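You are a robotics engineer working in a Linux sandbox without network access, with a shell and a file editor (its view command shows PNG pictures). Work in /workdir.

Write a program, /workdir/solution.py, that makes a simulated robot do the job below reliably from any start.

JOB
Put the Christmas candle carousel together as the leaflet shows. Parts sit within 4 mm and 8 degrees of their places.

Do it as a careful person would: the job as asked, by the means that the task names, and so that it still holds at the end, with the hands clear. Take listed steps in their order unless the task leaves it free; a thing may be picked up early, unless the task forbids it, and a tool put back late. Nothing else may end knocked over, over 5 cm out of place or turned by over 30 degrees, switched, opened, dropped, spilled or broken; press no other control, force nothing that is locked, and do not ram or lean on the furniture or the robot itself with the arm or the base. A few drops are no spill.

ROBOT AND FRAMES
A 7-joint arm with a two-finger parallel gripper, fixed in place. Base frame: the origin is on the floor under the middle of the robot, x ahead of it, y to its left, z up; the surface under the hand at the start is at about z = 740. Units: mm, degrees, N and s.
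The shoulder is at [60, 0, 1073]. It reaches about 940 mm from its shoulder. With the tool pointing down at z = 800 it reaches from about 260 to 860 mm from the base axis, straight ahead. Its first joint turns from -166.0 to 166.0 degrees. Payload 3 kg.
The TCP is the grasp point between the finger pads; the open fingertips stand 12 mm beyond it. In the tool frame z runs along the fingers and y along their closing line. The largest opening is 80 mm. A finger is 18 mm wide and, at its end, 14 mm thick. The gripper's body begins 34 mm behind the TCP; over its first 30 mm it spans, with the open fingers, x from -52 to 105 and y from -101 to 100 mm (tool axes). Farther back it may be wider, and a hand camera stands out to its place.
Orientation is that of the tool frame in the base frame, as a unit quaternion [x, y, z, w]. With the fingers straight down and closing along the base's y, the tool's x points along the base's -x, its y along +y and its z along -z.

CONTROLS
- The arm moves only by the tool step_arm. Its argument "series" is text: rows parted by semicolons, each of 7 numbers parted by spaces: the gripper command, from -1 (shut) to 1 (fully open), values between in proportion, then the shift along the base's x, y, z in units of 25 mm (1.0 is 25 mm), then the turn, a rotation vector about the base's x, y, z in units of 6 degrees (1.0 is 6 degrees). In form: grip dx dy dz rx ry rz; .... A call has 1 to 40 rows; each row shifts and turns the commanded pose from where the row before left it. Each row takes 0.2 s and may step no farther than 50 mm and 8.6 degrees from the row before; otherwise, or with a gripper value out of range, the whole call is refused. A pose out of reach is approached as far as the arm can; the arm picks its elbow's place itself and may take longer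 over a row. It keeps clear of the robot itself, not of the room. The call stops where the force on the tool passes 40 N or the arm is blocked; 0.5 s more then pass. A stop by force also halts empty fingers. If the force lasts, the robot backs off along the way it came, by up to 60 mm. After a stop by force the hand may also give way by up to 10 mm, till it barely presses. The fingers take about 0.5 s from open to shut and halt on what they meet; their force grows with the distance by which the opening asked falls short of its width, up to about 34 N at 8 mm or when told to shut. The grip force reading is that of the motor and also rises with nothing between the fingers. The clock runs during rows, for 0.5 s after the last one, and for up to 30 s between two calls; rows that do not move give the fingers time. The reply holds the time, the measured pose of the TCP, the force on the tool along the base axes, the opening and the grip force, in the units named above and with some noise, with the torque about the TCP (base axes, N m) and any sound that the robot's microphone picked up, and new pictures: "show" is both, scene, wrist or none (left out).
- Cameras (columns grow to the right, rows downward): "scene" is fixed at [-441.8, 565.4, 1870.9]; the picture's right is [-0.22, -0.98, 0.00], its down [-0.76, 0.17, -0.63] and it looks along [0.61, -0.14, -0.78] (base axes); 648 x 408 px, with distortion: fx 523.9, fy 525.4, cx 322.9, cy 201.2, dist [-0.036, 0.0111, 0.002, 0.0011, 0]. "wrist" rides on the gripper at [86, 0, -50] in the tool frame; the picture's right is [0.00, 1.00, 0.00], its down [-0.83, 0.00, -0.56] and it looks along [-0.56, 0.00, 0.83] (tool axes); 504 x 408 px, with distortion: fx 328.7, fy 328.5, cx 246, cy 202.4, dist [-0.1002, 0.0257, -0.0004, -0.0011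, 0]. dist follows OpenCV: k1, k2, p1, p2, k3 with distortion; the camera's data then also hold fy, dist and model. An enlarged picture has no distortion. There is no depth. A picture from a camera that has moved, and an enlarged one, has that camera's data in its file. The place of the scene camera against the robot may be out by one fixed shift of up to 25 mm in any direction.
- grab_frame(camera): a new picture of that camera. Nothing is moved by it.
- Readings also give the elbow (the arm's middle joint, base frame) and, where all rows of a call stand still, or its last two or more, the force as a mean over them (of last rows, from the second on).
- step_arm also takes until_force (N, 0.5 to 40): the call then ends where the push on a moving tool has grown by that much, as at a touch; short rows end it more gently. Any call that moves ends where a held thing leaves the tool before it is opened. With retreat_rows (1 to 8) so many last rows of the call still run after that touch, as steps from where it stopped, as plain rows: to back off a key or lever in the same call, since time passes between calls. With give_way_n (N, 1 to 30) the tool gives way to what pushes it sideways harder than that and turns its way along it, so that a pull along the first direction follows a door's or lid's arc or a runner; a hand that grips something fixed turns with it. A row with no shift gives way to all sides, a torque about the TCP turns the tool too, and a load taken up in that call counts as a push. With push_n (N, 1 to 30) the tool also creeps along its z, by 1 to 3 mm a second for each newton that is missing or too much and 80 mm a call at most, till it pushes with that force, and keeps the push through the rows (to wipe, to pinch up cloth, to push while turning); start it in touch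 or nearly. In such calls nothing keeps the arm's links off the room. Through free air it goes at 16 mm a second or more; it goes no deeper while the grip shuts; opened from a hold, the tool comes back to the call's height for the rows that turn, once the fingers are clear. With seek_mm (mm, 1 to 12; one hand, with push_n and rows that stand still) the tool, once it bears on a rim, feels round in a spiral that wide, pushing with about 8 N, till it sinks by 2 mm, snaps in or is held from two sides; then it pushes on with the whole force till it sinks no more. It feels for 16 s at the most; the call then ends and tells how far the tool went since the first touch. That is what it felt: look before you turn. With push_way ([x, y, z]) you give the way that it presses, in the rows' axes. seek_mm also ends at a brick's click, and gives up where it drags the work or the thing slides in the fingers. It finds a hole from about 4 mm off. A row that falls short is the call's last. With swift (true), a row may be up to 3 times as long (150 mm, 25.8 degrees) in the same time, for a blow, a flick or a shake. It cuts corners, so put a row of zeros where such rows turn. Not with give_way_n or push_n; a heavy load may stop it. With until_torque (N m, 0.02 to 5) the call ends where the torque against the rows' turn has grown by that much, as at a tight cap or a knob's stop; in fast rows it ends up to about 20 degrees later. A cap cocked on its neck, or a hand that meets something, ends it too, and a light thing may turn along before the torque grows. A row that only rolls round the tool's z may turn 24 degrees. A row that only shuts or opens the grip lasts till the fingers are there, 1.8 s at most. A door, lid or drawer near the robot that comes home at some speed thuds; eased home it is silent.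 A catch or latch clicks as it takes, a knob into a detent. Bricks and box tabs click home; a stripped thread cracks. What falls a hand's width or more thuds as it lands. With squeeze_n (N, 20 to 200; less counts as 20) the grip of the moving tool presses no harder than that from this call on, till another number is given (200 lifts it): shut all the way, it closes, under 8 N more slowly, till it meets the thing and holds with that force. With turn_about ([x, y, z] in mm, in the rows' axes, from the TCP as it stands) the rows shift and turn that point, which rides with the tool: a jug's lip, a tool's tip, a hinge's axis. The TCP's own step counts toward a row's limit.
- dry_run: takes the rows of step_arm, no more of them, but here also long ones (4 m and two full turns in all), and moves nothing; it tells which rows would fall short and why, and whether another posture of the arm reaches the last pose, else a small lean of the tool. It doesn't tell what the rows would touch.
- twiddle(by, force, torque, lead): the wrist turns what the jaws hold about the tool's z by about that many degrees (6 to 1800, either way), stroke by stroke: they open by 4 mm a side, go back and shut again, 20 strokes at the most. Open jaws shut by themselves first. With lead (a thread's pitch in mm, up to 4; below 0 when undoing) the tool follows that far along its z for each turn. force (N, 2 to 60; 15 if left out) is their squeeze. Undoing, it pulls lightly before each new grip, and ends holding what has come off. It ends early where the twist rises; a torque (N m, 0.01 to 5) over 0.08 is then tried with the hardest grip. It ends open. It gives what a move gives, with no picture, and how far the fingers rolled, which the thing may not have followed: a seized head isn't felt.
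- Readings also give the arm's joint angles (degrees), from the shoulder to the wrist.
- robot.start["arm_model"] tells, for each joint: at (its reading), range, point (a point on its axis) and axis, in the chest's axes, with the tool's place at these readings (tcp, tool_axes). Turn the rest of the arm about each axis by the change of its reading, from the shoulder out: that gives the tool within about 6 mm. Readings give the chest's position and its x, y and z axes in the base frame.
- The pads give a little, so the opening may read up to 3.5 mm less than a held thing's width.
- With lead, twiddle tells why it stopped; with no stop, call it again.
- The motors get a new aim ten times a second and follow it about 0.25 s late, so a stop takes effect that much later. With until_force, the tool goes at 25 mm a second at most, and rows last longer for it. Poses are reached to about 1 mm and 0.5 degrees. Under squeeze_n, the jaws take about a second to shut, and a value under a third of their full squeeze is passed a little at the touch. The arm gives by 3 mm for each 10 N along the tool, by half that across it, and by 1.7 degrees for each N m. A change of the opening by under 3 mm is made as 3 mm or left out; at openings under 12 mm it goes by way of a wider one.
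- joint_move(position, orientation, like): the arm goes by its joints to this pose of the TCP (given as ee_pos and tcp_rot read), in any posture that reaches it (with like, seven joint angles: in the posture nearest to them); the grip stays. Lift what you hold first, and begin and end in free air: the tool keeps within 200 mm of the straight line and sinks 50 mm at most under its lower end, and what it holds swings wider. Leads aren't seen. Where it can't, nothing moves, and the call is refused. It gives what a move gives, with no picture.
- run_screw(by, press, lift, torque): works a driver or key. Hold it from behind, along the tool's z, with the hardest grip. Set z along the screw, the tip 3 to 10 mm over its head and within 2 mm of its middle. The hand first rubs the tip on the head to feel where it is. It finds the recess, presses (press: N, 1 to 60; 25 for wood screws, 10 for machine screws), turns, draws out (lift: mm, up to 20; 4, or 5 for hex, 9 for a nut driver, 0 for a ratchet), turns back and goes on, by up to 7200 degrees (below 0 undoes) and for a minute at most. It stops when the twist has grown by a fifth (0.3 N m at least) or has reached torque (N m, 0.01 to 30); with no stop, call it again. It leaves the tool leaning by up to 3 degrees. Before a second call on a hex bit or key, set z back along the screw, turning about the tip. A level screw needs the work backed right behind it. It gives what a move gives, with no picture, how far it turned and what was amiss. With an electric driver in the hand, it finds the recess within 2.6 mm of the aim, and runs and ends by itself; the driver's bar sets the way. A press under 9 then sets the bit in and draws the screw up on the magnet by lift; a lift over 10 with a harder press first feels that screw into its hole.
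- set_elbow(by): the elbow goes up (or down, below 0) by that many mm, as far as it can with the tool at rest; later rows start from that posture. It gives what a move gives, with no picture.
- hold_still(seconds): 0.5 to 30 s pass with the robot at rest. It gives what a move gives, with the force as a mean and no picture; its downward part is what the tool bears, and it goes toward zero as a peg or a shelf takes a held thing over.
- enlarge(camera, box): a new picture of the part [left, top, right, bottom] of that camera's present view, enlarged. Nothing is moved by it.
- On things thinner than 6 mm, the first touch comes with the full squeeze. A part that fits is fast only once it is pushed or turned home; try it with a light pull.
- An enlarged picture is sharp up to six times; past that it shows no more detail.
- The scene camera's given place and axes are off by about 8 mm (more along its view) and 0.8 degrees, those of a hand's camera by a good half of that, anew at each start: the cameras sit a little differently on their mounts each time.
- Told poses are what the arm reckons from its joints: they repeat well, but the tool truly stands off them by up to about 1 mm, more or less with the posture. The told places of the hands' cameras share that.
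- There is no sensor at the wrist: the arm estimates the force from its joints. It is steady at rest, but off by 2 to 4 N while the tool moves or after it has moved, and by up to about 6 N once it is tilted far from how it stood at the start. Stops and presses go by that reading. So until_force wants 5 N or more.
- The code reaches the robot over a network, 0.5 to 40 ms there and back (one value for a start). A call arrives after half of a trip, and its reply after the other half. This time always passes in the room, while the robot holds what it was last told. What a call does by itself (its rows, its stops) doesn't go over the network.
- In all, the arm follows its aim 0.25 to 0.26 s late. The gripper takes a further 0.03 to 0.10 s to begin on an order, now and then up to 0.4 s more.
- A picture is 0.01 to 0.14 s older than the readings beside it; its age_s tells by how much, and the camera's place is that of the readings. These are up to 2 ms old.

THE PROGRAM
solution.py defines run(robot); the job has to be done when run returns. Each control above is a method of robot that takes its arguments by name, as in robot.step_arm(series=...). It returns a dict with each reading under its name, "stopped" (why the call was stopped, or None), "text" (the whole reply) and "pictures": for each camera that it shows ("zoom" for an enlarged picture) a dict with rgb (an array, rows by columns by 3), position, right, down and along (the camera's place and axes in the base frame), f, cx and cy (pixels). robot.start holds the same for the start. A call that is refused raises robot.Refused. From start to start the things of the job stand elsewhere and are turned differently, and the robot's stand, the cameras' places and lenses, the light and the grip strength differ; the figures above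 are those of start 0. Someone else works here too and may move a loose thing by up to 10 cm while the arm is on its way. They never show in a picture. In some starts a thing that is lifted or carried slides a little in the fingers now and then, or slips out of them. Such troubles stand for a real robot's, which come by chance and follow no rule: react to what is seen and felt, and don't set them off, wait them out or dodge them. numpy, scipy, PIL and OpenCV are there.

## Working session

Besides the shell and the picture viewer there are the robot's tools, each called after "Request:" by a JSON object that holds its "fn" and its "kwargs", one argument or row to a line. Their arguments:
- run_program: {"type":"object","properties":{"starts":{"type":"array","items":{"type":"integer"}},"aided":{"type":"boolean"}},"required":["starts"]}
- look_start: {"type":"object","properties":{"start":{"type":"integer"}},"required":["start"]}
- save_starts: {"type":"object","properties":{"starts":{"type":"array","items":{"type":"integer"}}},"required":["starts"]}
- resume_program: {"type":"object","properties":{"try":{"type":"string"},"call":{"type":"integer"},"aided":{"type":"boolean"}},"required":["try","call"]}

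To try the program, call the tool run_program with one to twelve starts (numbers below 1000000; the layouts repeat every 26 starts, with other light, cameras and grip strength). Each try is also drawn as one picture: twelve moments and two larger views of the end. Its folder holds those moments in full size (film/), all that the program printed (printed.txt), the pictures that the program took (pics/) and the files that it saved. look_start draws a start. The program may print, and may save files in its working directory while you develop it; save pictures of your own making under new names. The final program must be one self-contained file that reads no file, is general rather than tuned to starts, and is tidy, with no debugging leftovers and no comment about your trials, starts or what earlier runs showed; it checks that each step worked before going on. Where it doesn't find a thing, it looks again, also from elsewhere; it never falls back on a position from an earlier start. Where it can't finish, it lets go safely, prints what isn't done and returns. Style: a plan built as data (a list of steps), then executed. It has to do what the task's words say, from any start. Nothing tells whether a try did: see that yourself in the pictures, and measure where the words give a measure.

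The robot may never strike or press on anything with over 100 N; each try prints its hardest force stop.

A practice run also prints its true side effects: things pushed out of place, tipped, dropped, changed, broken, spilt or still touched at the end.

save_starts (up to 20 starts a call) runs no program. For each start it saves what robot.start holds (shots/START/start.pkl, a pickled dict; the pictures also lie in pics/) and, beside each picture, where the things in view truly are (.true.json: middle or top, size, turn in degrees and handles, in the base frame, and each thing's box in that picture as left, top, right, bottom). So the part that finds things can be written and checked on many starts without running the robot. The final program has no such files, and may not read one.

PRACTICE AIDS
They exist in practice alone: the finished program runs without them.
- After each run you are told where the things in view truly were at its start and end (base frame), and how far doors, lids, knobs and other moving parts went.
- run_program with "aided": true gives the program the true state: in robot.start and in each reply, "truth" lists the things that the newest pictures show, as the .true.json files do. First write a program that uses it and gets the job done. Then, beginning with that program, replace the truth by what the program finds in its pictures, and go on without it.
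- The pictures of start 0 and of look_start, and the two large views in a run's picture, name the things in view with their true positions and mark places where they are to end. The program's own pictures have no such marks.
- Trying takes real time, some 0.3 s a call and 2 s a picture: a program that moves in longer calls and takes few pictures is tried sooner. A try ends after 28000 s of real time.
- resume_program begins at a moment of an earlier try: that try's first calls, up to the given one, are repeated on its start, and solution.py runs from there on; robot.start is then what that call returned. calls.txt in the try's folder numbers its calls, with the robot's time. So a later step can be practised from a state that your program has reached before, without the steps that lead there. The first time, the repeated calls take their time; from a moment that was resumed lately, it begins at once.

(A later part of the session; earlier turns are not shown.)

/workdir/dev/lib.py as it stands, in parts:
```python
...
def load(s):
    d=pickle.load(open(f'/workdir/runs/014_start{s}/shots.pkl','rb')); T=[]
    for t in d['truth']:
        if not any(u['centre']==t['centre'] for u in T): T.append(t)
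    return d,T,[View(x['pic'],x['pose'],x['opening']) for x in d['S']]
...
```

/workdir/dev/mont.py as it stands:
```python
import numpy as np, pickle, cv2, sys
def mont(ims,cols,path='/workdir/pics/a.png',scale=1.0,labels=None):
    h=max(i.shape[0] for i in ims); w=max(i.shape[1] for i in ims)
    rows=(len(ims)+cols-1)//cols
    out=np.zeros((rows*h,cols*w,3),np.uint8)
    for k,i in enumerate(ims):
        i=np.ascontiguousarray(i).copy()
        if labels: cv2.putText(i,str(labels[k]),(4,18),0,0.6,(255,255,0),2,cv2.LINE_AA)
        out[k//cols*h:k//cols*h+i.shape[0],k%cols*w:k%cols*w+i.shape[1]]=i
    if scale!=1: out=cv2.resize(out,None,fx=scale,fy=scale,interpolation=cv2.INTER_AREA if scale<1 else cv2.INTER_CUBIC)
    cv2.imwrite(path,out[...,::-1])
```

```bash
cd /workdir/dev; cat p0_head.py p1_shapes.py
```

```text
"""Puts the Christmas candle carousel together in the order of its leaflet.

Lengths are in mm and angles in degrees; a pose is a 4 x 4 matrix in the robot's base frame.
"""
from collections import namedtuple
from itertools import product

import cv2
import numpy as np
from scipy.spatial import cKDTree
from scipy.spatial.transform import Rotation

TABLE = 740.0
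X, Y, Z = np.eye(3)
EYE = np.eye(4)


class Trouble(Exception):
    """A move or a check did not turn out as planned."""


# ---------------------------------------------------------------- poses

def unit(v):
    return v / np.maximum(np.linalg.norm(v, axis=-1, keepdims=True), 1e-9)


def frame(position=(0, 0, 0), axes=np.eye(3)):
    pose = np.eye(4)
    pose[:3, :3], pose[:3, 3] = axes, position
    return pose


def shift(x=0., y=0., z=0.):
    return frame((x, y, z))


def turn(axis, degrees):
    return frame(axes=Rotation.from_rotvec(axis * degrees, degrees=True).as_matrix())


def twist(v):
    """The pose for a shift v[:3] and a rotation vector v[3:6]."""
    return frame(v[:3], Rotation.from_rotvec(v[3:6], degrees=True).as_matrix())


def inverse(pose):
    return frame(-pose[:3, :3].T @ pose[:3, 3], pose[:3, :3].T)


def apply(pose, points):
    return np.asarray(points, float) @ pose[:3, :3].T + pose[:3, 3]


def rotation_between(a, b):
    return Rotation.from_matrix(b[:3, :3] @ a[:3, :3].T).as_rotvec(degrees=True)


def angle_between(a, b):
    return np.linalg.norm(rotation_between(a, b))


def distance(a, b):
    return np.linalg.norm(a[:3, 3] - b[:3, 3])


def bearing(v):
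    return np.degrees(np.arctan2(v[1], v[0]))


def lean(pose):
    """The angle between a pose's z axis and the vertical."""
    return np.degrees(np.arccos(np.clip(pose[2, 2], -1, 1)))


def on_table(x, y, yaw=0.):
    return shift(x, y, TABLE) @ turn(Z, yaw)


# ---------------------------------------------------------------- shapes

def circle(radius, centre=(0, 0), start=0, end=360):
    count = int(np.clip(9 * np.sqrt(radius), 16, 96) * (end - start) / 360)
    angles = np.radians(np.linspace(start, end, count, endpoint=end - start < 360))
    return radius * np.c_[np.cos(angles), np.sin(angles)] + centre


def rectangle(x0, x1, y0, y1):
    return np.array([(x0, y0), (x1, y0), (x1, y1), (x0, y1)], float)


class Solid:
    """A stack of convex rings: sampled edges for fitting and convex pieces for covering."""

    def __init__(self, rings, pose=EYE):
        rings = apply(pose, rings)
        up, count = pose[:3, 2], rings.shape[1]
        along, rise = np.roll(rings, -1, 1) - rings, np.diff(rings, axis=0)
        sides = unit(np.cross(along[:-1], rise))
        faces = np.concatenate([np.tile(-up, (1, count, 1)), sides, np.tile(up, (1, count, 1))])
        if len(rings) == 1:
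            faces[0] = up
        start, run, one, other = (np.vstack([a.reshape(-1, 3), b.reshape(-1, 3)]) for a, b in (
            (rings, rings[:-1]), (along, rise),
            (faces[:-1], sides), (faces[1:], np.roll(sides, 1, 1))))
        bend = (one * other).sum(1)
        crease = (bend < .8) | (bend > .99999) & (np.arange(len(bend)) < rings.size // 3)
        convex = (np.cross(other, one) * run).sum(1) > 0
        pieces = np.ceil(np.linalg.norm(run, axis=1) / 1.5).astype(int)
        edge = np.repeat(np.arange(len(run)), pieces)
        share = (np.arange(len(edge)) - (np.cumsum(pieces) - pieces)[edge] + .5) / pieces[edge]
        self.edges = np.c_[start[edge] + run[edge] * share[:, None], unit(run)[edge], one[edge], other[edge],
                           crease[edge], convex[edge], (np.linalg.norm(run, axis=1) / np.maximum(pieces, 1))[edge]]
        self.pieces = []
        for low, high, side in zip(rings, rings[1:], sides):
            if (high[0] - low[0]) @ up > .3:
                planes = np.r_[np.c_[side, (side * low).sum(1)], [[*up, high[0] @ up], [*-up, -low[0] @ up]]]
                self.pieces.append((np.vstack([low, high]), planes))
        rim = self.edges[np.isclose(self.edges[:, :3] @ up, rings[-1, 0] @ up), :3]
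        middle = rim.mean(0)
        steps = np.linspace(0, 1, int(np.linalg.norm(rim - middle, axis=1).max() / 4) + 2)
        self.lid = (middle + steps[:, None, None] * (rim - middle)).reshape(-1, 3)


def lathe(profile, x=0., y=0.):
    outline = circle(max(r for r, _ in profile))
    outline /= np.hypot(*outline[0])
    return Solid([np.c_[outline * r, np.full(len(outline), z)] for r, z in profile], shift(x, y))


def prism(outline, *levels, pose=EYE):
    """An outline drawn up between two levels; with one level, a mark such as a hole's rim."""
    return Solid([np.c_[outline, np.full(len(outline), z)] for z in levels], pose)


class Shape:
    """Several solids that move as one."""

    def __init__(self, *solids):
        self.edges = np.vstack([solid.edges for solid in solids])
        self.pieces = [piece for solid in solids for piece in solid.pieces]
        self.corners = np.vstack([corners for corners, _ in self.pieces])
        self.breaks = np.cumsum([len(corners) for corners, _ in self.pieces])[:-1]
        self.centres = np.array([corners.mean(0) for corners, _ in self.pieces])
        self.radii = np.array([np.linalg.norm(c - c.mean(0), axis=1).max() for c, _ in self.pieces])
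        self.size = np.ptp(self.corners, axis=0).max()
        self.middle = (self.corners.min(0) + self.corners.max(0)) / 2
        skin = np.vstack([self.corners, self.edges[:, :3]] + [solid.lid for solid in solids])
        cells = np.floor(skin / max(3, self.size / 50)).astype(int)
        self.cloud = skin[np.unique(cells, axis=0, return_index=True)[1]]

    def contour(self, eye, spacing):
        """Points and directions of the outline and the creases that face the eye."""
        edges = self.edges
        sight = eye - edges[:, :3]
        one, other = (sight * edges[:, 6:9]).sum(1) > 0, (sight * edges[:, 9:12]).sum(1) > 0
        edges = edges[(one ^ other) & (edges[:, 13] > 0) | one & other & (edges[:, 12] > 0)]
        edges = edges[np.unique(np.cumsum(edges[:, 14]) // spacing, return_index=True)[1]]
        return edges[:, :3], edges[:, 3:6]

    def hides(self, points, eye):
        """Which of the points lie behind this shape, seen from the eye."""
        hidden = np.zeros(len(points), bool)
        centres = self.centres - eye
        near = (centres ** 2).sum(1) - (unit(points - eye) @ centres.T) ** 2 < self.radii ** 2
        for i in np.flatnonzero(near.any(0)):
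            planes = self.pieces[i][1]
            slope = (points[near[:, i]] - eye) @ planes[:, :3].T
            cut = (planes[:, 3] - .15 - planes[:, :3] @ eye) / np.where(slope == 0, 1e-9, slope)
            hidden[near[:, i]] |= np.where(slope < 0, cut, 0).max(1) < np.where(slope < 0, 1, cut).min(1, initial=1)
        return hidden

    def paint(self, size, project):
        """The silhouette as a mask; `project` takes the shape's points to pixels."""
        mask = np.zeros(size, np.uint8)
        pixels = np.clip(project(self.corners) * 8, -3e4, 3e4).round().astype(np.int32)
        for piece in np.split(pixels, self.breaks):
            cv2.fillConvexPoly(mask, cv2.convexHull(piece), 1, shift=3)
        return mask


def ball(radius, height, start, end):
    angles = np.radians(np.linspace(start, end, 5))
    return list(zip(radius * np.cos(angles), height + radius * np.sin(angles)))


BLADE = [(11, 5.3), (68.9, 18.9), (75, 17.85), (79.5, 14.2), (82, 8.6)]
BLADE_PITCH = 28.

BASE = Shape(
    lathe([(104.6, 0), (104.6, 12), (99.8, 14), (98.8, 14), (98.8, 20)]),
    lathe([(10.2, 20), (10.2, 22), (2.5, 22), (2.5, 55.5), (1.5, 56.5)]),
    *(lathe([(4.2, 20), (4.2, 35), (3, 36.2)], x=x) for x in (-74, 74)),
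    *(lathe([(16, 20), (16, 22.3), (10.5, 23), (10.5, 38)], y=y) for y in (-78, 78)),
    *(prism(circle(8.6, (0, y)), 38) for y in (-78, 78)))
TURNTABLE = Shape(
    lathe([(50, 0), (50, 1.2), (50, 6.5), (50, 8), (8, 8), (8, 40), (4, 43), (4, 145.8), (2.8, 147)]),
    *(lathe([(3, 8), (3, 17), (2, 18)], *apply(turn(Z, a), (34, 0, 0))[:2]) for a in (60, 180, 300)))
TREE = Shape(lathe([(10, 0), (10, 10), (14.5, 10), (7.5, 27), (12, 27), (4.4, 43), (8, 43), (1, 58)]))
SNOWMAN = Shape(lathe([*ball(13.2, 10, -49, 45), (9.5, 21), *ball(9.7, 27.3, -18, 45),
                       (10.5, 35), (10.5, 37), (6.4, 37), (7, 49)]))
CANDLE = Shape(lathe([(7, 0), (7, 60), (1.3, 68)]))
POST = Shape(lathe([(11, 0), (11, 8), (11, 13), (11, 20), (7.3, 24), (9.3, 35.5), (8.9, 52), (7.05, 71),
                    (9.5, 76), (9.5, 90.5), (4, 90.5), (4, 102.8), (2.8, 104)]))
BRIDGE = Shape(
    prism(np.vstack([circle(14, (76, 0), -90, 90), circle(14, (-76, 0), 90, 270)]), 0, 12),
    *(prism(circle(r, (x, 0)), 12) for x, r in ((-74, 6.7), (0, 7.5), (74, 6.7))))
HUB = Shape(
    lathe([(29, 0), (29, 18), (8, 18), (8, 30), (9.5, 34), (8.2, 39.5), (2, 44.5)]),
    *(prism(rectangle(15.25, 26.75, -4.25, 4.25), 18, pose=turn(Z, a)) for a in range(0, 360, 60)))
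VANE = Shape(
    prism(rectangle(-7, 11, -4.7, 4.7), 0, 18),
    prism(rectangle(-4.4, 4.4, -2.75, 2.75), -14, 0),
    prism([(x, -y) for x, y in BLADE] + BLADE[::-1], -1.2, 1.2, pose=shift(z=10) @ turn(X, BLADE_PITCH)))
VANE_RACK = Shape(prism(rectangle(-155, 155, -25, 25), 0, 22))
POST_RACK = Shape(prism(rectangle(-115, 115, -30, 30), 0, 18))
LEAFLET = Shape(prism(rectangle(-210, 210, 0, 297), -2, 0, pose=shift(z=5) @ turn(X, 60)))
FINGER = Shape(prism(rectangle(-9, 9, 0, 14), -7, 12.5),
               Solid([np.c_[rectangle(-11, 11, 10, 27), np.full(4, -34)], np.c_[rectangle(-9, 9, 2, 16), np.full(4, -7)]]))
```

```bash
cd /workdir/dev; cat p2_see.py p3_arm.py
```

```text
# ---------------------------------------------------------------- pictures

def sample(image, pixels):
    return cv2.remap(image, np.float32(pixels), None, cv2.INTER_LINEAR, borderMode=cv2.BORDER_CONSTANT)


def grow(mask, by):
    return cv2.dilate(mask, cv2.getStructuringElement(cv2.MORPH_ELLIPSE, (2 * by + 1,) * 2))


def table_tint(views):
    """The table's hue and brightness: the coolest of the colours that fill much of the pictures."""
    hues = np.vstack([view.hues()[::6, ::6].reshape(-1, 3) for view in views])
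    hues = hues[(hues[:, 1] < .13) & (hues[:, 2] > 3.6)]
    tint = np.median(hues[hues[:, 0] < np.percentile(hues[:, 0], 15)], 0)
    for _ in range(3):
        tint = np.median(hues[np.abs(hues - tint)[:, :2].max(1) < .07], 0)
    return tint


class View:
    """A picture without distortion, with the poses of its camera and of the fingers."""

    def __init__(self, picture, tool, opening):
        axes = Rotation.from_matrix(np.c_[picture['right'], picture['down'], picture['along']]).as_matrix()
        self.pose, self.tool = frame(picture['position'], axes), tool
        self.fingers = [(FINGER, tool @ turn(Z, side) @ shift(y=opening / 2)) for side in (0, 180)]
        self.focal, self.centre = picture['f'], np.array([picture['cx'], picture['cy']])
        lens = np.array([[self.focal, 0, picture['cx']], [0, self.focal, picture['cy']], [0, 0, 1]])
        true_lens = lens.copy()
        true_lens[1, 1] = picture.get('fy', self.focal)
        self.rgb = cv2.undistort(np.ascontiguousarray(picture['rgb']), true_lens,
                                 np.asarray(picture.get('dist', np.zeros(5)), float), None, lens)
        self.size = self.rgb.shape[:2]
        self.soft = cv2.GaussianBlur(20 * np.sqrt(self.rgb + np.float32(8)), (0, 0), .9)
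        across, down = (cv2.Sobel(self.soft, -1, *way, scale=.125) for way in ((1, 0), (0, 1)))
        grain = np.dstack([(across ** 2 - down ** 2).sum(2), 2 * (across * down).sum(2)])
        self.grain = cv2.GaussianBlur(grain / ((across ** 2 + down ** 2).sum(2, keepdims=True) + 25), (0, 0), 1.2)
        self.colours, self.clear, self.over_table = {}, None, None

    def hues(self):
        """Red and blue against green, and the brightness, all as logarithms."""
        red, green, blue = cv2.split(np.log(cv2.GaussianBlur(np.float32(self.rgb), (0, 0), .8) + 6))
        return np.dstack([red - green, blue - green, green])

    def sort_colours(self, tint):
        red, blue, light = cv2.split(self.hues() - np.float32(tint))
        wood = (red > .13) & (red < .85) & (blue < -.12)
        self.colours = {'table': (np.abs(red) < .1) & (np.abs(blue) < .1),
                        'green': (red < -.08) & (blue < -.15),
                        'red': (red > .8) | (red > .45) & (blue > -.12),
                        'pale': wood & (red - light / 4 < .7),
                        'dark': wood & (red - light / 4 > .55),
                        'grey': (red > .1) & (red < .45) & (blue > -.13)}
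        self.clear = grow(sum(self.mask(*finger) for finger in self.fingers), 5) == 0

    @property
    def eye(self):
        return self.pose[:3, 3]

    def pixels(self, points):
        """Projects points that are given in the camera's frame."""
        return points[..., :2] / np.maximum(points[..., 2:], 1) * self.focal + self.centre

    def project(self, points):
        return self.pixels(apply(inverse(self.pose), points))

    def ground(self):
        """Where the ray of each pixel meets the level of the table."""
        pixels = np.dstack(np.meshgrid(*map(np.arange, self.size[::-1])))
        rays = np.dstack([(pixels - self.centre) / self.focal, np.ones(self.size)]) @ self.pose[:3, :3].T
        return (self.eye + rays * (TABLE - self.eye[2]) / np.minimum(rays[..., 2:], -1e-3))[..., :2]

    def holds(self, pixels, margin=3):
        return ((pixels > margin) & (pixels < np.array(self.size[::-1]) - 1 - margin)).all(-1)

    def mask(self, shape, pose):
        return shape.paint(self.size, lambda points: self.project(apply(pose, points)))

    def outline(self, shape, pose, cover):
        """Points and directions, in the shape's frame, of its edges that nothing covers."""
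        eye = apply(inverse(pose), self.eye)
        points, runs = shape.contour(eye, 3 * np.linalg.norm(eye - shape.middle) / self.focal)
        seen = self.holds(self.project(apply(pose, points)))
        points, runs = points[seen], runs[seen]
        seen = ~shape.hides(points, eye)
        for other, where in [*cover, *self.fingers]:
            seen &= ~other.hides(apply(inverse(where) @ pose, points), apply(inverse(where), self.eye))
        return points[seen], runs[seen]

    def edges_near(self, pixels, normals, reach):
        """Offsets along the normals to the likeliest edges, and the strengths of those."""
        steps = np.arange(-reach - 1.5, reach + 1.6, .5)
        line = pixels[:, None] + steps[:, None] * normals[:, None]
        aside = normals[:, None, ::-1] * (-1.5, 1.5)
        profile = sum(cv2.remap(self.soft, np.float32(line + k * aside), None, cv2.INTER_CUBIC,
                                borderMode=cv2.BORDER_REPLICATE) for k in (-1, 0, 1)) / 3
        slope = np.linalg.norm(profile[:, 2:] - profile[:, :-2], axis=2)
        before, here, after, steps = slope[:, :-2], slope[:, 1:-1], slope[:, 2:], steps[2:-2]
        merit = ((here >= before) & (here > after)) * here / (here + 2 * reach + 4) * np.exp(-(steps / reach) ** 2)
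        best = np.arange(len(pixels)), merit.argmax(1)
        bend = np.minimum(before[best] - 2 * here[best] + after[best], -1e-6)
        found = merit[best] > 0
        return found * (steps[best[1]] + .25 * (before[best] - after[best]) / bend), found * here[best]


Fit = namedtuple('Fit', 'pose support count mount moved')


def normals_of(view, placed, points, runs):
    pixels = view.pixels(apply(placed, points))
    return pixels, unit(view.pixels(apply(placed, points + .1 * runs)) - pixels)[:, ::-1] * (-1, 1)


def glance(shape, pose, views):
    """A quick measure of how well the pictures' grain follows the shape's edges."""
    marks = [np.zeros(10)]
    for view in views:
        placed = inverse(view.pose) @ pose
        eye = inverse(placed)[:3, 3]
        pixels, normals = normals_of(view, placed, *shape.contour(eye, 3 * np.linalg.norm(eye) / view.focal))
        seen = view.holds(pixels)
        if seen.any():
            (a, b), (x, y) = sample(view.grain, pixels[None, seen])[0].T, normals[seen].T
            marks.append(a * (x * x - y * y) + b * 2 * x * y)
    return np.concatenate(marks).mean()


def refine(shape, pose, views, spread, cover=(), pivot=None, start=None, reaches=(6, 4, 3, 2)):
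    """Fits a shape's edges to pictures.

    `spread` is how far the pose may be off along and about the axes of `pivot`; six further numbers
    tell the same of the camera on its mount. `support` is the share of the edges that were found.
    """
    pivot = shift(*apply(pose, shape.middle)) if pivot is None else pivot
    spread = np.r_[spread, np.zeros(12 - len(spread))]
    free, rest = np.flatnonzero(spread), inverse(pivot) @ pose
    moved = np.zeros(12) if start is None else start.copy()
    for reach in reaches:
        rows, offsets, weights = [np.zeros((0, len(free)))], [[]], [[]]
        for view in views:
            def placed(x):
                return inverse(view.pose @ twist(x[6:])) @ pivot @ twist(x[:6]) @ rest
            points, runs = view.outline(shape, view.pose @ placed(moved), cover)
            if len(points):
                pixels, normals = normals_of(view, placed(moved), points, runs)
                offset, strength = view.edges_near(pixels, normals, reach)
                rows.append(np.transpose([
                    ((view.pixels(apply(placed(moved + .01 * np.eye(12)[i]), points)) - pixels) * normals).sum(1) / .01
                    for i in free]))
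                offsets.append(offset)
                weights.append(strength ** 2 / (strength ** 2 + 16))
        rows, offsets, weights = np.vstack(rows), np.concatenate(offsets), np.concatenate(weights)
        step = np.zeros(len(free))
        for scale in (reach, reach / 2, reach / 3, reach / 3):
            trust = weights / (1 + ((offsets - rows @ step) / scale) ** 2) ** 2 / scale ** 2 / 3
            step = np.linalg.solve(rows.T * trust @ rows + np.diag(spread[free] ** -2.),
                                   rows.T * trust @ offsets - moved[free] / spread[free] ** 2)
        moved[free] += step
    support = (weights * np.exp(-(offsets - rows @ step) ** 2 / 1.5)).sum() / (len(weights) + 2)
    return Fit(pivot @ twist(moved[:6]) @ rest, support, len(weights), twist(moved[6:]), moved)


# ---------------------------------------------------------------- the arm

DOWN = frame(axes=np.diag([-1., 1., -1.]))


class Arm:
    """Kinematics and moves; `aim` is the pose that the tool was last told to take."""

    def __init__(self, robot):
        self.robot, self.now = robot, robot.start
        model = robot.start['arm_model']
        chest = frame(robot.start['chest position'], np.transpose(robot.start['chest axes']))
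        self.zero, self.limits = np.array(model['at']), np.array(model['range']).T
        self.points, self.axes = apply(chest, model['point']), unit(model['axis'] @ chest[:3, :3].T)
        self.home = chest @ frame(model['tcp'], Rotation.from_matrix(np.transpose(model['tool_axes'])).as_matrix())
        self.shoulder = self.points[0]
        self.aim, self.jaws = self.pose, self.opening

    @property
    def pose(self):
        return frame(self.now['ee_pos'], Rotation.from_quat(self.now['tcp_rot']).as_matrix())

    @property
    def opening(self):
        return self.now['opening']

    @property
    def joints(self):
        return np.array(self.now['joint angles'], float)

    def forward(self, joints):
        """Tool poses, and the points and axes of the joints, for rows of joint angles."""
        link = np.tile(EYE, (len(joints), 1, 1))
        points, axes = np.zeros((2, len(joints), 7, 3))
        for j, (point, axis) in enumerate(zip(self.points, self.axes)):
            points[:, j], axes[:, j] = link[:, :3, :3] @ point + link[:, :3, 3], link[:, :3, :3] @ axis
            step = np.tile(EYE, (len(joints), 1, 1))
            step[:, :3, :3] = Rotation.from_rotvec(
                np.outer(joints[:, j] - self.zero[j], axis), degrees=True).as_matrix()
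            step[:, :3, 3] = point - step[:, :3, :3] @ point
            link = link @ step
        return link @ self.home, points, axes

    def solve(self, poses, seed=None):
        """Elbow-up joint angles for the poses, and whether each pose is reached."""
        poses = np.array(poses)
        low, high = self.limits + [[3], [-3]]
        joints = np.tile([0., 20, 0, 115, 0, 45, 0], (len(poses), 1))
        joints[:, 0] = bearing((poses[:, :3, 3] - 200 * poses[:, :3, 2] - self.shoulder).T)
        roll = joints[:, 0] - bearing(np.cross(poses[:, :3, 1], Z).T)
        joints[:, 6] = (roll - (low[6] + high[6]) / 2 + 180) % 360 + (low[6] + high[6]) / 2 - 180
        if seed is not None:
            joints[:] = seed
        for _ in range(40):
            tool, points, axes = self.forward(joints)
            turned = Rotation.from_matrix(poses[:, :3, :3] @ tool[:, :3, :3].transpose(0, 2, 1)).as_rotvec()
            error = np.c_[poses[:, :3, 3] - tool[:, :3, 3], 200 * turned]
            reached = np.abs(error).max(1) < .3
            if reached.all():
                break
            slopes = np.concatenate([np.cross(axes, tool[:, None, :3, 3] - points), 200 * axes], 2)
            slopes[:, 2] = 0
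            step = np.degrees(np.linalg.solve(slopes @ slopes.transpose(0, 2, 1) + 100 * np.eye(7),
                                              slopes @ error[..., None])[..., 0])
            joints = np.clip(joints + step / np.maximum(1, np.abs(step).max(1, keepdims=True) / 20), low, high)
        return joints, reached

    def strain(self, joints):
        """How near the joints are to their limits and to a stretched wrist."""
        room = np.minimum(joints - self.limits[0], self.limits[1] - joints)
        return ((np.maximum(0, 1 - room / 30) ** 2).sum(1) * 4 + np.maximum(0, 1 - joints[:, 5] / 15)
                + np.abs(joints[:, 4]) / 120 + np.abs(joints[:, 6]) / 300)

    def balls(self, joints):
        """Centres and radii of balls that enclose the wrist and the forearm."""
        _, points, axes = self.forward(joints)
        elbow, wrist, flange = points[:, 3], points[:, 5], points[:, 6]
        centres = [wrist, wrist + 75 * axes[:, 5], wrist - 75 * axes[:, 5], flange - 107 * axes[:, 6],
                   (2 * wrist + elbow) / 3, elbow]
        return np.stack(centres, 1), np.array([62, 60, 60, 75, 95, 110])

    def send(self, rows, **options):
        grip = np.clip(self.jaws / 40 - 1, -1, 1)
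        for first in range(0, len(rows), 40):
            series = '; '.join(' '.join(f'{value:.4f}' for value in (grip, *row)) for row in rows[first:first + 40])
            self.now = self.robot.step_arm(series=series, **options)
            if self.now['stopped']:
                return False
        return True

    def line(self, pose, speed=150., **options):
        """Goes straight to the pose; tells whether it got there without a stop."""
        way, turned = pose[:3, 3] - self.aim[:3, 3], rotation_between(self.aim, pose)
        count = int(max(np.linalg.norm(way) / (.2 * speed), np.linalg.norm(turned) / 7)) + 1
        free = self.send([np.r_[way / 25, turned / 6] / count] * count, **options)
        if free:
            self.aim = pose
        else:
            gone = unit(way) * ((self.pose[:3, 3] - self.aim[:3, 3]) @ unit(way))
            self.aim = shift(*gone) @ self.aim
        if distance(self.aim, self.pose) > 4 or angle_between(self.aim, self.pose) > 2:
            self.aim, free = self.pose, False
        return free

    def swing(self, pose, joints):
        """Goes to the pose by the joints."""
        try:
            self.now = self.robot.joint_move(
                position=pose[:3, 3].tolist(), orientation=Rotation.from_matrix(pose[:3, :3]).as_quat().tolist(),
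                like=joints.tolist())
        except self.robot.Refused:
            return False
        arrived = not self.now['stopped'] and distance(pose, self.pose) < 4
        self.aim = pose if arrived else self.pose
        return arrived

    def grip(self, opening, **options):
        self.jaws = opening
        self.send([np.zeros(6)], **options)

    def picture(self, camera='wrist'):
        self.now = self.robot.hold_still(seconds=.5)
        return self.robot.grab_frame(camera=camera)['pictures'][camera]
```

```bash
cd /workdir/dev; cat p4_world.py lib.py t.py f_test.py
```

```text
# ---------------------------------------------------------------- what is on the table

def resting(shape, pose):
    """The pose, lowered until the shape touches the level z = 0."""
    return shift(z=-apply(pose, shape.corners)[:, 2].min()) @ pose


def toppled(shape, *angles):
    return [EYE] + [resting(shape, turn(Y, angle)) for angle in angles]


RACK_TOP = 22.
BLADE_FLAT = shift(z=1.2) @ turn(X, -BLADE_PITCH) @ shift(z=-10)
VANE_RESTS = [resting(VANE, turn(Y, pitch) @ turn(X, roll))
              for pitch, roll in ((-9.2, -90), (-6.6, -79.7), (-9.4, 90), (6.5, 152))]

# `fold` is the number of like positions in a full turn, `rests` are the poses in which a thing lies still.
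Kind = namedtuple('Kind', 'name shape colour count fold rests')
ROUND = 24
KINDS = {kind.name: kind for kind in (
    Kind('base', BASE, 'dark', 1, 2, [EYE]),
    Kind('leaflet', LEAFLET, 'grey', 1, 1, [EYE]),
    Kind('vane rack', VANE_RACK, 'pale', 1, 2, [EYE]),
    Kind('post rack', POST_RACK, 'pale', 1, 2, [EYE]),
    Kind('bridge', BRIDGE, 'dark', 1, 2, [EYE]),
    Kind('turntable', TURNTABLE, 'pale', 1, 3, toppled(TURNTABLE, 108.4)),
    Kind('hub', HUB, 'red', 1, 6, [EYE]),
    Kind('candle', CANDLE, 'red', 2, ROUND, toppled(CANDLE, 90)),
    Kind('post', POST, 'pale', 2, ROUND, toppled(POST, 91.2)),
    Kind('tree', TREE, 'green', 2, ROUND, toppled(TREE, 98.4)),
    Kind('snowman', SNOWMAN, 'grey', 1, ROUND, toppled(SNOWMAN, 95.7)),
    Kind('vane', VANE, 'pale', 6, 1, VANE_RESTS + [BLADE_FLAT, shift(z=RACK_TOP) @ BLADE_FLAT]))}

# Where parts may stand in their racks.
PERCHES = {
    'candle': ('post rack', [shift(55 * k - 82.5, 0, 6) for k in range(4)]),
    'post': ('post rack', [shift(55 * k - 82.5, 0, 18.5) for k in range(4)]),
    'vane': ('vane rack', [shift(52 * k - 130, 0, RACK_TOP) @ turn(Z, side) @ turn(Y, 3)
                           for k in range(6) for side in (90, -90)])}

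CELL, SPAN = 4., 1200.
GRID = np.dstack(np.meshgrid(*[np.arange(-SPAN, SPAN, CELL)] * 2))


def at_level(points, z):
    return np.concatenate([points, np.full(points.shape[:-1] + (1,), z)], -1)


class Thing:
    """A thing and its pose; once fitted, it follows its holder."""

    def __init__(self, kind, pose):
        self.kind, self.shape, self.holder, self.local = kind, kind.shape, None, pose

    @property
    def pose(self):
        return self.local if self.holder is None else self.holder.pose @ self.local

    @pose.setter
    def pose(self, pose):
        self.local = pose if self.holder is None else inverse(self.holder.pose) @ pose

    @property
    def middle(self):
        return apply(self.pose, self.shape.middle)


class World:
    """The things that the wrist camera has found."""

    def __init__(self):
        self.things, self.mount, self.tint, self.top = [], EYE, None, None

    def all(self, name):
        return [thing for thing in self.things if thing.kind.name == name]

    def cover(self, *leave):
        return [(thing.shape, thing.pose) for thing in self.things if thing not in leave]

    def take_in(self, view):
        view.sort_colours(self.tint)
        if self.top is not None:
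            view.over_table = sample(self.top, (view.ground() + SPAN) / CELL) > 0
        return view

    def map_table(self, views):
        self.tint, self.top = table_tint(views), None
        table = sum(sample(np.float32(self.take_in(view).colours['table'] & view.clear),
                           view.project(at_level(GRID, TABLE))) * (view.pose[2, 2] < -.7) for view in views)
        table = cv2.morphologyEx(np.uint8(table > .5), cv2.MORPH_OPEN, np.ones((7, 7)))
        outlines = cv2.findContours(table, cv2.RETR_EXTERNAL, cv2.CHAIN_APPROX_SIMPLE)[0]
        self.top = cv2.fillConvexPoly(np.zeros_like(table), cv2.convexHull(max(outlines, key=cv2.contourArea)), 1)
        for view in views:
            self.take_in(view)

    def evidence(self, kind, view, *leave):
        """Per pixel: 1 for the kind's colour where no known thing explains it, -1 for bare table."""
        alike, other = np.zeros((2, *view.size), np.uint8)
        for thing in self.things:
            if thing not in leave:
                same = thing.kind.colour == kind.colour or thing.shape in (LEAFLET, BASE) and kind.colour != 'green'
                (alike if same else other)[:] |= view.mask(thing.shape, thing.pose)
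        alike, own = grow(alike, 2), view.colours[kind.colour]
        marks = np.where(own, 1., -.3 * (other == 0)) * (alike == 0) * view.over_table
        return np.float32(np.where(view.colours['table'], -1, marks) * view.clear)

    @staticmethod
    def seeing(views, point, most=4):
        """The views that have the point nearest to their middles."""
        away = [np.linalg.norm(view.project(point) - view.centre) for view in views]
        return [views[i] for i in np.argsort(away) if views[i].holds(views[i].project(point), 12)
                and views[i].clear[tuple(np.int32(views[i].project(point)[::-1]))]][:most]

    @staticmethod
    def spots(kind, marks):
        """Places on the table where the kind's colour gathers, the strongest first."""
        level = at_level(GRID, TABLE + min(kind.shape.middle[2], 20))
        seen = sum(sample(np.dstack([np.maximum(mark, 0), np.float32(view.clear)]), view.project(level))
                   for view, mark in marks.items())
        blur = min(kind.shape.size / 6, 40) / CELL
        heap = cv2.GaussianBlur(seen[..., 0] / np.maximum(seen[..., 1], 1), (0, 0), blur)
        peaks = (heap == grow(heap, int(2 * blur) + 2)) & (heap > .06)
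        return GRID[peaks][np.argsort(-heap[peaks])][:kind.count + 6]

    @staticmethod
    def guesses(kind, spot, marks):
        """Resting poses near a spot whose silhouettes best cover the kind's colour."""
        shape = kind.shape
        step = max(1.5, shape.size / 70)
        half, slack = int(.75 * shape.size / step) + 4, int((.3 * shape.size + 10) / step)
        offsets = np.arange(-half - slack, half + slack + 1) * step
        found = []
        for rest in kind.rests:
            middle = apply(rest, shape.middle)
            level = TABLE + min(middle[2], 20)
            plane = at_level(np.dstack(np.meshgrid(offsets, offsets)) + spot, level)
            flat = {view: sample(np.dstack([mark, np.maximum(mark, 0)]), view.project(plane))
                    for view, mark in marks.items()}
            turns = rest is not EYE or shape not in (BASE, TURNTABLE, HUB) and kind.fold != ROUND
            yaws = np.arange(0, 360 / (kind.fold if rest is EYE else 1), 5 + 5 * (shape.size < 150)) if turns else [0]
            for yaw in yaws:
                pose = on_table(*spot, yaw) @ shift(*-middle[:2]) @ rest
                score, area = 0, 0
                for view in marks:
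                    def cast(points):
                        rays = apply(pose, points) - view.eye
                        return (view.eye[:2] + rays[:, :2] * (level - view.eye[2]) / np.minimum(rays[:, 2:], -1)
                                - spot) / step + half
                    mask = shape.paint((2 * half + 1,) * 2, cast)
                    pattern = np.float32(np.dstack([mask, -1. * (grow(mask, 4) - mask)]))
                    score = score + cv2.matchTemplate(flat[view], pattern, cv2.TM_CCORR)
                    area += int(mask.sum())
                _, best, _, cell = cv2.minMaxLoc(score)
                found.append((best / (area + 1), id(rest), shift(*(np.array(cell) - slack) * step) @ pose))
        found.sort(key=lambda guess: -guess[0])
        kept = []
        for score, rest, pose in found:
            if score > max(.05, .5 * found[0][0]) and all(
                    rest != other or angle_between(pose, seen) > 30 for other, seen in kept):
                kept.append((rest, pose))
        return [pose for _, pose in kept[:6]]

    def settle(self, kind, pose, views, *leave, spin=False):
        """Fits a resting thing; `spin` first tries all turns of a round body about its own axis."""
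        cover = self.cover(*leave)
        spread = [5, 5, .4, .4, .4, 0 if kind.fold == ROUND and lean(pose) < 20 else 6]
        fit = refine(kind.shape, pose, views, spread, cover, reaches=(8, 5, 3, 2))
        if spin and kind.shape in (BASE, TURNTABLE, HUB):
            poses = [fit.pose @ turn(Z, angle) for angle in np.arange(0, 360 / kind.fold, 2)]
            pose = max(poses, key=lambda pose: glance(kind.shape, pose, views))
            fit = refine(kind.shape, pose, views, spread, cover, reaches=(4, 3, 2))
        return fit

    @staticmethod
    def fill(shape, pose, marks):
        """How well the silhouette agrees with the colours, from -1 to 1."""
        total, area = 0, 1
        for view, mark in marks.items():
            mask = view.mask(shape, pose)
            total += (mark * mask).sum() - (np.maximum(mark, 0) * (grow(mask, 5) - grow(mask, 1))).sum()
            area += int(mask[view.clear & view.over_table].sum())
        return total / area

    def find(self, kind, views):
        """Adds the things of this kind that are not known yet, as far as the pictures show them."""
        if len(self.all(kind.name)) >= kind.count:
            return
        marks = {view: self.evidence(kind, view) for view in views}
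        rack, perches = PERCHES.get(kind.name, (None, ()))
        poses = [thing.pose @ perch for thing in self.all(rack) for perch in perches]
        for spot in self.spots(kind, marks):
            near = self.seeing(views, np.r_[spot, TABLE + 10], 3)
            poses += self.guesses(kind, spot, {view: marks[view] for view in near}) if near else []
        fits = []
        for pose in poses:
            near = self.seeing(views, apply(pose, kind.shape.middle * (1, .2, .2)))
            if near and self.fill(kind.shape, pose, {view: marks[view] for view in near}) > -.15:
                fits.append((self.settle(kind, pose, near, spin=True), near))
        while fits and len(self.all(kind.name)) < kind.count:
            fills = [self.fill(kind.shape, fit.pose, {view: marks[view] for view in near}) for fit, near in fits]
            merits = [fit.support + fill if fill > .08 else 0 for (fit, _), fill in zip(fits, fills)]
            best = int(np.argmax(merits))
            note('find', kind.name, fits[best][0].pose, fits[best][0].support, fills[best])
            if merits[best] < .75:
                break
            self.things.append(Thing(kind, fits.pop(best)[0].pose))
            marks = {view: self.evidence(kind, view) for view in views}

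    def calibrate(self, views):
        """Finds how the camera sits on its mount from pictures of the base, taken from several sides."""
        base, = self.all('base')
        spread = [10, 10, .5, 0, 0, 4, 6, 6, 12, .6, .6, .6]
        fits = [refine(BASE, base.pose, views, spread, start=depth * np.eye(12)[8], reaches=(16, 10, 6, 4))
                for depth in (-24, -12, 0, 12, 24)]
        fit = max(fits, key=lambda fit: fit.support)
        for view in views:
            view.pose = view.pose @ fit.mount
        pose = self.settle(base.kind, fit.pose, views, base, spin=True).pose
        for view in views:
            view.pose = view.pose @ inverse(fit.mount)
        fit = refine(BASE, shift(z=TABLE - pose[2, 3]) @ frame(pose[:3, 3]) @ turn(Z, bearing(pose[:3, 0])), views,
                     spread, start=np.r_[np.zeros(6), fit.moved[6:]], reaches=(6, 4, 3, 3, 2, 2))
        note('calibrate', fit.moved[6:], fit.support)
        if fit.support > .55:
            base.pose, self.mount = fit.pose, fit.mount
        return fit.support > .55


import pickle, time, sys, os
from mont import mont
_D=os.path.dirname(os.path.abspath(__file__))
for _f in ('p0_head','p1_shapes','p2_see','p3_arm','p4_world','p5_plan','p6_job'):
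    if os.path.exists(f'{_D}/{_f}.py'): exec(compile(open(f'{_D}/{_f}.py').read(),f'{_D}/{_f}.py','exec'))
np.set_printoptions(precision=2,suppress=True,linewidth=200)
def draw(view,items,k=2,cover=True):
    im=cv2.resize(view.rgb,None,fx=k,fy=k,interpolation=cv2.INTER_CUBIC)
    for i,(s,p) in enumerate(items):
        P,_=view.outline(s,p,[c for j,c in enumerate(items) if j!=i] if cover else [])
        for u in view.project(apply(p,P)): cv2.circle(im,tuple(np.round((u+.5)*k-.5).astype(int)),1 if k>1.5 else 0,[(0,255,0),(255,0,255),(0,255,255),(255,255,0)][i%4],-1)
    return im
def load(s):
    d=pickle.load(open(f'/workdir/runs/014_start{s}/shots.pkl','rb')); T=[]
    for t in d['truth']:
        if not any(u['centre']==t['centre'] for u in T): T.append(t)
    return d,T,[View(x['pic'],x['pose'],x['opening']) for x in d['S']]
SH={'carousel base':(BASE,28.3),'carousel turntable':(TURNTABLE,73.5),'wooden tree':(TREE,29),'wooden snowman':(SNOWMAN,24.5),'carousel post':(POST,52),'carousel candle':(CANDLE,35),'carousel bridge':(BRIDGE,6),'fan hub':(HUB,22.3),'fan vane':(VANE,0)}
def truth_pose(t):
    sh,h=SH[t['name']]
    if sh is not VANE: return sh,shift(*t['centre'])@turn(Z,t['yaw'])@shift(z=-h)
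    a=t['tilt']; R=turn(Y,-9.2)@turn(X,-90) if a>85 else turn(Y,-6.6)@turn(X,-79.7) if a>60 else turn(X,-28) if a>15 else turn(Y,a)
    return sh,shift(*t['centre'])@turn(Z,t['yaw'])@R@shift(-37.5,0,-2.5)
NOTES=[]
def fmt(a):
    if isinstance(a,np.ndarray) and a.shape==(4,4):
        y,p,r=Rotation.from_matrix(a[:3,:3]).as_euler('ZYX',degrees=True) if abs(a[2,0])<.9999 else (bearing(a[:3,2]),90,0)
        return f'({a[0,3]:.1f} {a[1,3]:.1f} {a[2,3]:.1f}|{y:.1f} {p:.1f} {r:.1f})'
    if isinstance(a,np.ndarray): return str(np.round(a,2))
    return f'{a:.2f}' if isinstance(a,(float,np.floating)) else str(a)
def note(*a): NOTES.append(' '.join(map(fmt,a)))
def check(W,T):
    out=[]
    for t in T:
        sh,P=truth_pose(t); c=[x for x in W.things if x.shape is sh]
        if not c: out.append(f"MISS {t['name']}"); continue
        x=min(c,key=lambda x:np.linalg.norm(x.middle-apply(P,sh.middle))); e=np.linalg.norm(x.middle-apply(P,sh.middle))
        a=min(angle_between(P,x.pose@turn(Z,k*360/x.kind.fold)) for k in range(x.kind.fold)) if x.kind.fold!=ROUND else abs(lean(P)-lean(x.pose))
        if e>2.2 or a>3: out.append(f"{x.kind.name}@{t['centre'][:2]} t{t['tilt']} e{e:.1f} a{a:.0f}")
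    return out
import pickle
MOUNT=frame((86.35,0,-49.9),np.c_[Y,-np.cos(np.radians(34.2))*X-np.sin(np.radians(34.2))*Z,-np.sin(np.radians(34.2))*X+np.cos(np.radians(34.2))*Z])
def viewpoint(target,heading,slant,reach):
    return shift(*target)@turn(Z,heading)@turn(Y,-slant)@frame((0,0,reach),np.c_[Y,X,-Z])@inverse(MOUNT)
def run(robot):
    arm=Arm(robot); S=[]; truth=robot.start['truth']
    pic=robot.start['pictures']['scene']; rgb=cv2.blur(pic['rgb'],(5,5)).astype(float)+4
    m=(rgb[...,1]/rgb[...,0]>1.03)&(rgb[...,2]/rgb[...,1]<1.1)&(rgb[...,1]>40)
    n,lab,st,_=cv2.connectedComponentsWithStats(m.astype(np.uint8)); v,u=np.nonzero(lab==1+st[1:,4].argmax())
    d=np.outer((u-pic['cx'])/pic['f'],pic['right'])+np.outer((v-pic['cy'])/pic['f'],pic['down'])+pic['along']
    P=pic['position']+d*((TABLE-pic['position'][2])/d[:,2:]); c,sz,a=cv2.minAreaRect(P[:,:2].astype(np.float32)); b=bearing(np.array(c)-arm.shoulder[:2])
    out=[]
    def go(T,tag):
        q,ok=arm.solve([T])
        if not ok[0]: out.append('noik '+tag); return
        while abs(q[0,0]-arm.joints[0])>70:
            qq=(q[0]+arm.joints)/2
            if not arm.swing(arm.forward(qq[None])[0][0],qq): break
        if not arm.swing(T,q[0]): out.append('refused '+tag); return
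        if np.abs(q[0]-arm.joints).max()>3: out.append(f'dq {tag} {np.round(q[0]-arm.joints)}')
        S.append(dict(tag=tag,pic=arm.picture(),pose=arm.pose,opening=arm.opening,joints=arm.joints,aim=T))
    arm.line(shift(z=max(0,1090-arm.aim[2,3]))@arm.aim)
    ring=[(a,430,8,440) for a in (60,30,0,-30,-60)]+[(a,720,22,460) for a in (-42,-14,14,42)]
    for a,r,sl,dist in ring:
        go(viewpoint(apply(shift(60,0,TABLE)@turn(Z,b+a),(r,0,0)),b+a,sl,dist),'survey')
    B=[t for t in truth if t['name']=='carousel base'][0]['centre']; h=bearing(np.array(B)-arm.shoulder)
    for a,sl,dist in ((0,34,330),(-100,34,330),(-100,10,260),(0,10,260),(150,10,260),(150,34,330),(0,50,420)):
        go(viewpoint([B[0],B[1],765],h+a,sl,dist),'cal')
    print(round(b),out)
    pickle.dump(dict(S=S,truth=truth+robot.grab_frame(camera='scene')['truth'],start={k:v for k,v in robot.start.items()}),open('shots.pkl','wb'))
from lib import *
ims=[]
for s in eval(sys.argv[1]):
    d,T,V=load(s); NOTES.clear(); t=time.time(); W=World(); S=V[:9]; C=V[9:]
    W.map_table(S); W.find(KINDS['base'],S); W.find(KINDS['leaflet'],S); W.calibrate(C); t1=time.time()-t
    for v in V: v.pose=v.pose@W.mount
    W.things=W.all('base'); W.map_table(V); ts=[]
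    for k in KINDS.values(): t=time.time(); W.find(k,V); ts.append(round(time.time()-t,1))
    print(s,len(W.things),round(t1,1),ts,check(W,T))
    if len(sys.argv)>2: print('\n'.join(NOTES))
    ims+=[draw(V[i],W.cover(),1.5)[::-1,::-1] for i in (6,7)]
    pickle.dump([(x.kind.name,x.pose) for x in W.things],open(f'w{s}.pkl','wb'))
mont(ims[:6],3,scale=.8)
```

View /workdir/start0/pics/000_scene.png

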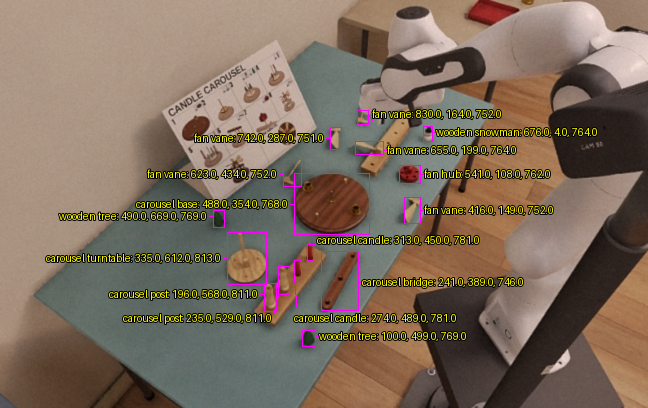

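```bash
cd /workdir/dev; cat lay.py; ls ../shots | head -50 | tr '\n' ' '; ls ../shots/0 ../shots/0/pics; python3 -c "
import json
d=json.load(open('../shots/0/pics/'+[f for f in __import__('os').listdir('../shots/0/pics') if 'scene' in f and 'true' in f][0]))
print(type(d)); 
for t in (d if isinstance(d,list) else d['things']): print(t)
" | cut -c1-260
```

```text
import pickle, json, numpy as np, cv2
from g0 import *
from mont import mont
ims=[]
for i in range(26):
    d=pickle.load(open(f'/workdir/shots/{i}/start.pkl','rb')); v=View(d['pictures']['scene'])
    s=5; xs,ys=np.meshgrid(np.arange(-500,1400,s),np.arange(-950,1250,s),indexing='ij')
    uv=v.project(np.dstack([xs,ys,xs*0+740.])).astype(np.float32); im=cv2.remap(v.rgb,uv[...,0],uv[...,1],cv2.INTER_LINEAR)
    px=lambda p:(int((p[1]+950)/s),int((p[0]+500)/s))
    T=json.load(open(f'/workdir/shots/{i}/pics/000_scene.true.json'))['things']
    for t in T: cv2.circle(im,px(t['centre']),2,(255,0,255),-1)
    cv2.circle(im,px((0,0)),4,(255,255,0),-1); cv2.circle(im,px(d['ee_pos']),4,(0,0,255),-1); cv2.circle(im,px(v.told[:3,3]),4,(0,255,0),-1); cv2.circle(im,px((60,0)),880//s,(255,255,0),1)
    ims.append(im[::-1,::-1]); a=np.degrees([np.arctan2(t['centre'][1],t['centre'][0]-60) for t in T]); 
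    print(i,np.round(d['ee_pos']),round(np.degrees(np.arctan2(d['ee_pos'][1],d['ee_pos'][0]-60))),a.min().round(),a.max().round(),end=' | ')
mont(ims,6,'/workdir/pics/a.png',.7,list(range(26)))
m=d['arm_model']; print({k:np.round(m[k],2).tolist() for k in m})
0 1 10 11 12 13 14 15 16 17 18 19 2 20 21 22 23 24 25 26 27 28 29 3 30 31 32 33 34 35 36 37 38 39 4 5 6 7 8 9 ../shots/0:
pics
start.pkl

../shots/0/pics:
000_scene.json
000_scene.png
000_scene.true.json
000_wrist.json
000_wrist.png
000_wrist.true.json
<class 'dict'>
{'name': 'carousel base', 'centre': [488.0, 354.0, 768.0], 'size': [210.0, 210.0, 57.0], 'yaw': -45.0, 'tilt': 0, 'foot_top_z': [740.0, 797.0], 'box': [294, 173, 369, 234]}
{'name': 'carousel turntable', 'centre': [335.0, 612.0, 813.0], 'size': [100.0, 100.0, 147.0], 'yaw': -127.0, 'tilt': 0, 'foot_top_z': [740.0, 887.0], 'box': [227, 232, 266, 284]}
{'name': 'wooden tree', 'centre': [490.0, 669.0, 769.0], 'size': [29.0, 29.0, 58.0], 'yaw': 39.0, 'tilt': 0, 'foot_top_z': [740.0, 798.0], 'box': [213, 210, 224, 227]}
{'name': 'wooden tree', 'centre': [100.0, 499.0, 769.0], 'size': [29.0, 29.0, 58.0], 'yaw': -123.0, 'tilt': 0, 'foot_top_z': [740.0, 798.0], 'box': [302, 330, 315, 346]}
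{'name': 'wooden snowman', 'centre': [676.0, 4.0, 764.0], 'size': [26.0, 26.0, 49.0], 'yaw': 131.0, 'tilt': 0, 'foot_top_z': [740.0, 789.0], 'box': [423, 126, 432, 141]}
{'name': 'carousel post', 'centre': [196.0, 568.0, 811.0], 'size': [22.0, 22.0, 104.0], 'yaw': -45.0, 'tilt': 0, 'foot_top_z': [759.0, 863.0], 'box': [264, 283, 276, 311]}
{'name': 'carousel candle', 'centre': [274.0, 489.0, 781.0], 'size': [14.0, 14.0, 70.0], 'yaw': -45.0, 'tilt': 0, 'foot_top_z': [746.0, 816.0], 'box': [294, 260, 301, 277]}
{'name': 'carousel post', 'centre': [235.0, 529.0, 811.0], 'size': [22.0, 22.0, 104.0], 'yaw': -45.0, 'tilt': 0, 'foot_top_z': [759.0, 863.0], 'box': [278, 266, 289, 294]}
{'name': 'carousel candle', 'centre': [313.0, 450.0, 781.0], 'size': [14.0, 14.0, 70.0], 'yaw': -45.0, 'tilt': 0, 'foot_top_z': [746.0, 816.0], 'box': [307, 244, 313, 260]}
{'name': 'carousel bridge', 'centre': [241.0, 389.0, 746.0], 'size': [180.0, 28.0, 12.0], 'yaw': 142.0, 'tilt': 0, 'foot_top_z': [740.0, 752.0], 'box': [321, 251, 358, 310]}
{'name': 'fan hub', 'centre': [541.0, 108.0, 762.0], 'size': [58.0, 57.0, 45.0], 'yaw': 83.0, 'tilt': 0, 'foot_top_z': [740.0, 785.0], 'box': [399, 165, 420, 183]}
{'name': 'fan vane', 'centre': [623.0, 434.0, 752.0], 'size': [89.0, 34.0, 34.0], 'yaw': -41.0, 'tilt': 90, 'foot_top_z': [728.0, 776.0], 'box': [283, 159, 301, 186]}
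{'name': 'fan vane', 'centre': [655.0, 199.0, 764.0], 'size': [89.0, 34.0, 34.0], 'yaw': 46.0, 'tilt': 3, 'foot_top_z': [745.0, 784.0], 'box': [355, 141, 383, 154]}
{'name': 'fan vane', 'centre': [416.0, 149.0, 752.0], 'size': [89.0, 34.0, 34.0], 'yaw': 137.0, 'tilt': 90, 'foot_top_z': [728.0, 776.0], 'box': [404, 197, 420, 223]}
{'name': 'fan vane', 'centre': [742.0, 287.0, 751.0], 'size': [89.0, 34.0, 34.0], 'yaw': 158.0, 'tilt': 80, 'foot_top_z': [726.0, 776.0], 'box': [330, 127, 341, 149]}
{'name': 'fan vane', 'centre': [830.0, 164.0, 752.0], 'size': [89.0, 34.0, 34.0], 'yaw': -26.0, 'tilt': 90, 'foot_top_z': [728.0, 776.0], 'box': [357, 110, 368, 124]}
```

```bash
cd /workdir; ls runs/014_start0 runs/014_start0/pics | head -30; cat runs/014_start0/pics/$(ls runs/014_start0/pics | grep json | sed -n 4p); echo; head -5 runs/014_start0/calls.txt | cut -c1-200; du -sh runs; df -h . | tail -1; cat dev/mont.py
```

```text
runs/014_start0:
calls.txt
film
film.png
pics
printed.txt
shots.pkl
solution.py

runs/014_start0/pics:
000_scene.json
000_scene.png
000_wrist.json
000_wrist.png
006_wrist.json
006_wrist.png
009_wrist.json
009_wrist.png
013_wrist.json
013_wrist.png
016_wrist.json
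016_wrist.png
020_wrist.json
020_wrist.png
023_wrist.json
023_wrist.png
027_wrist.json
027_wrist.png
030_wrist.json
030_wrist.png
{"position": [168.3, 352.8, 1175.8], "right": [-0.9554, 0.2953, 0.0009], "down": [0.2926, 0.946, 0.1401], "along": [0.0405, 0.1342, -0.9902], "f": 328.7, "cx": 246.0, "cy": 202.4, "fy": 328.5, "dist": [-0.1002, 0.0257, -0.0004, -0.0011, 0], "model": "radial", "age_s": 0.047}
1 1.1 s step_arm
2 3.1 s joint_move
3 5.1 s joint_move
4 6.1 s hold_still
5 6.1 s grab_frame
361M	runs
/dev/vda        252G  1.8G   80G   3% /
import numpy as np, pickle, cv2, sys
def mont(ims,cols,path='/workdir/pics/a.png',scale=1.0,labels=None):
    h=max(i.shape[0] for i in ims); w=max(i.shape[1] for i in ims)
    rows=(len(ims)+cols-1)//cols
    out=np.zeros((rows*h,cols*w,3),np.uint8)
    for k,i in enumerate(ims):
        i=np.ascontiguousarray(i).copy()
        if labels: cv2.putText(i,str(labels[k]),(4,18),0,0.6,(255,255,0),2,cv2.LINE_AA)
        out[k//cols*h:k//cols*h+i.shape[0],k%cols*w:k%cols*w+i.shape[1]]=i
    if scale!=1: out=cv2.resize(out,None,fx=scale,fy=scale,interpolation=cv2.INTER_AREA if scale<1 else cv2.INTER_CUBIC)
    cv2.imwrite(path,out[...,::-1])
```

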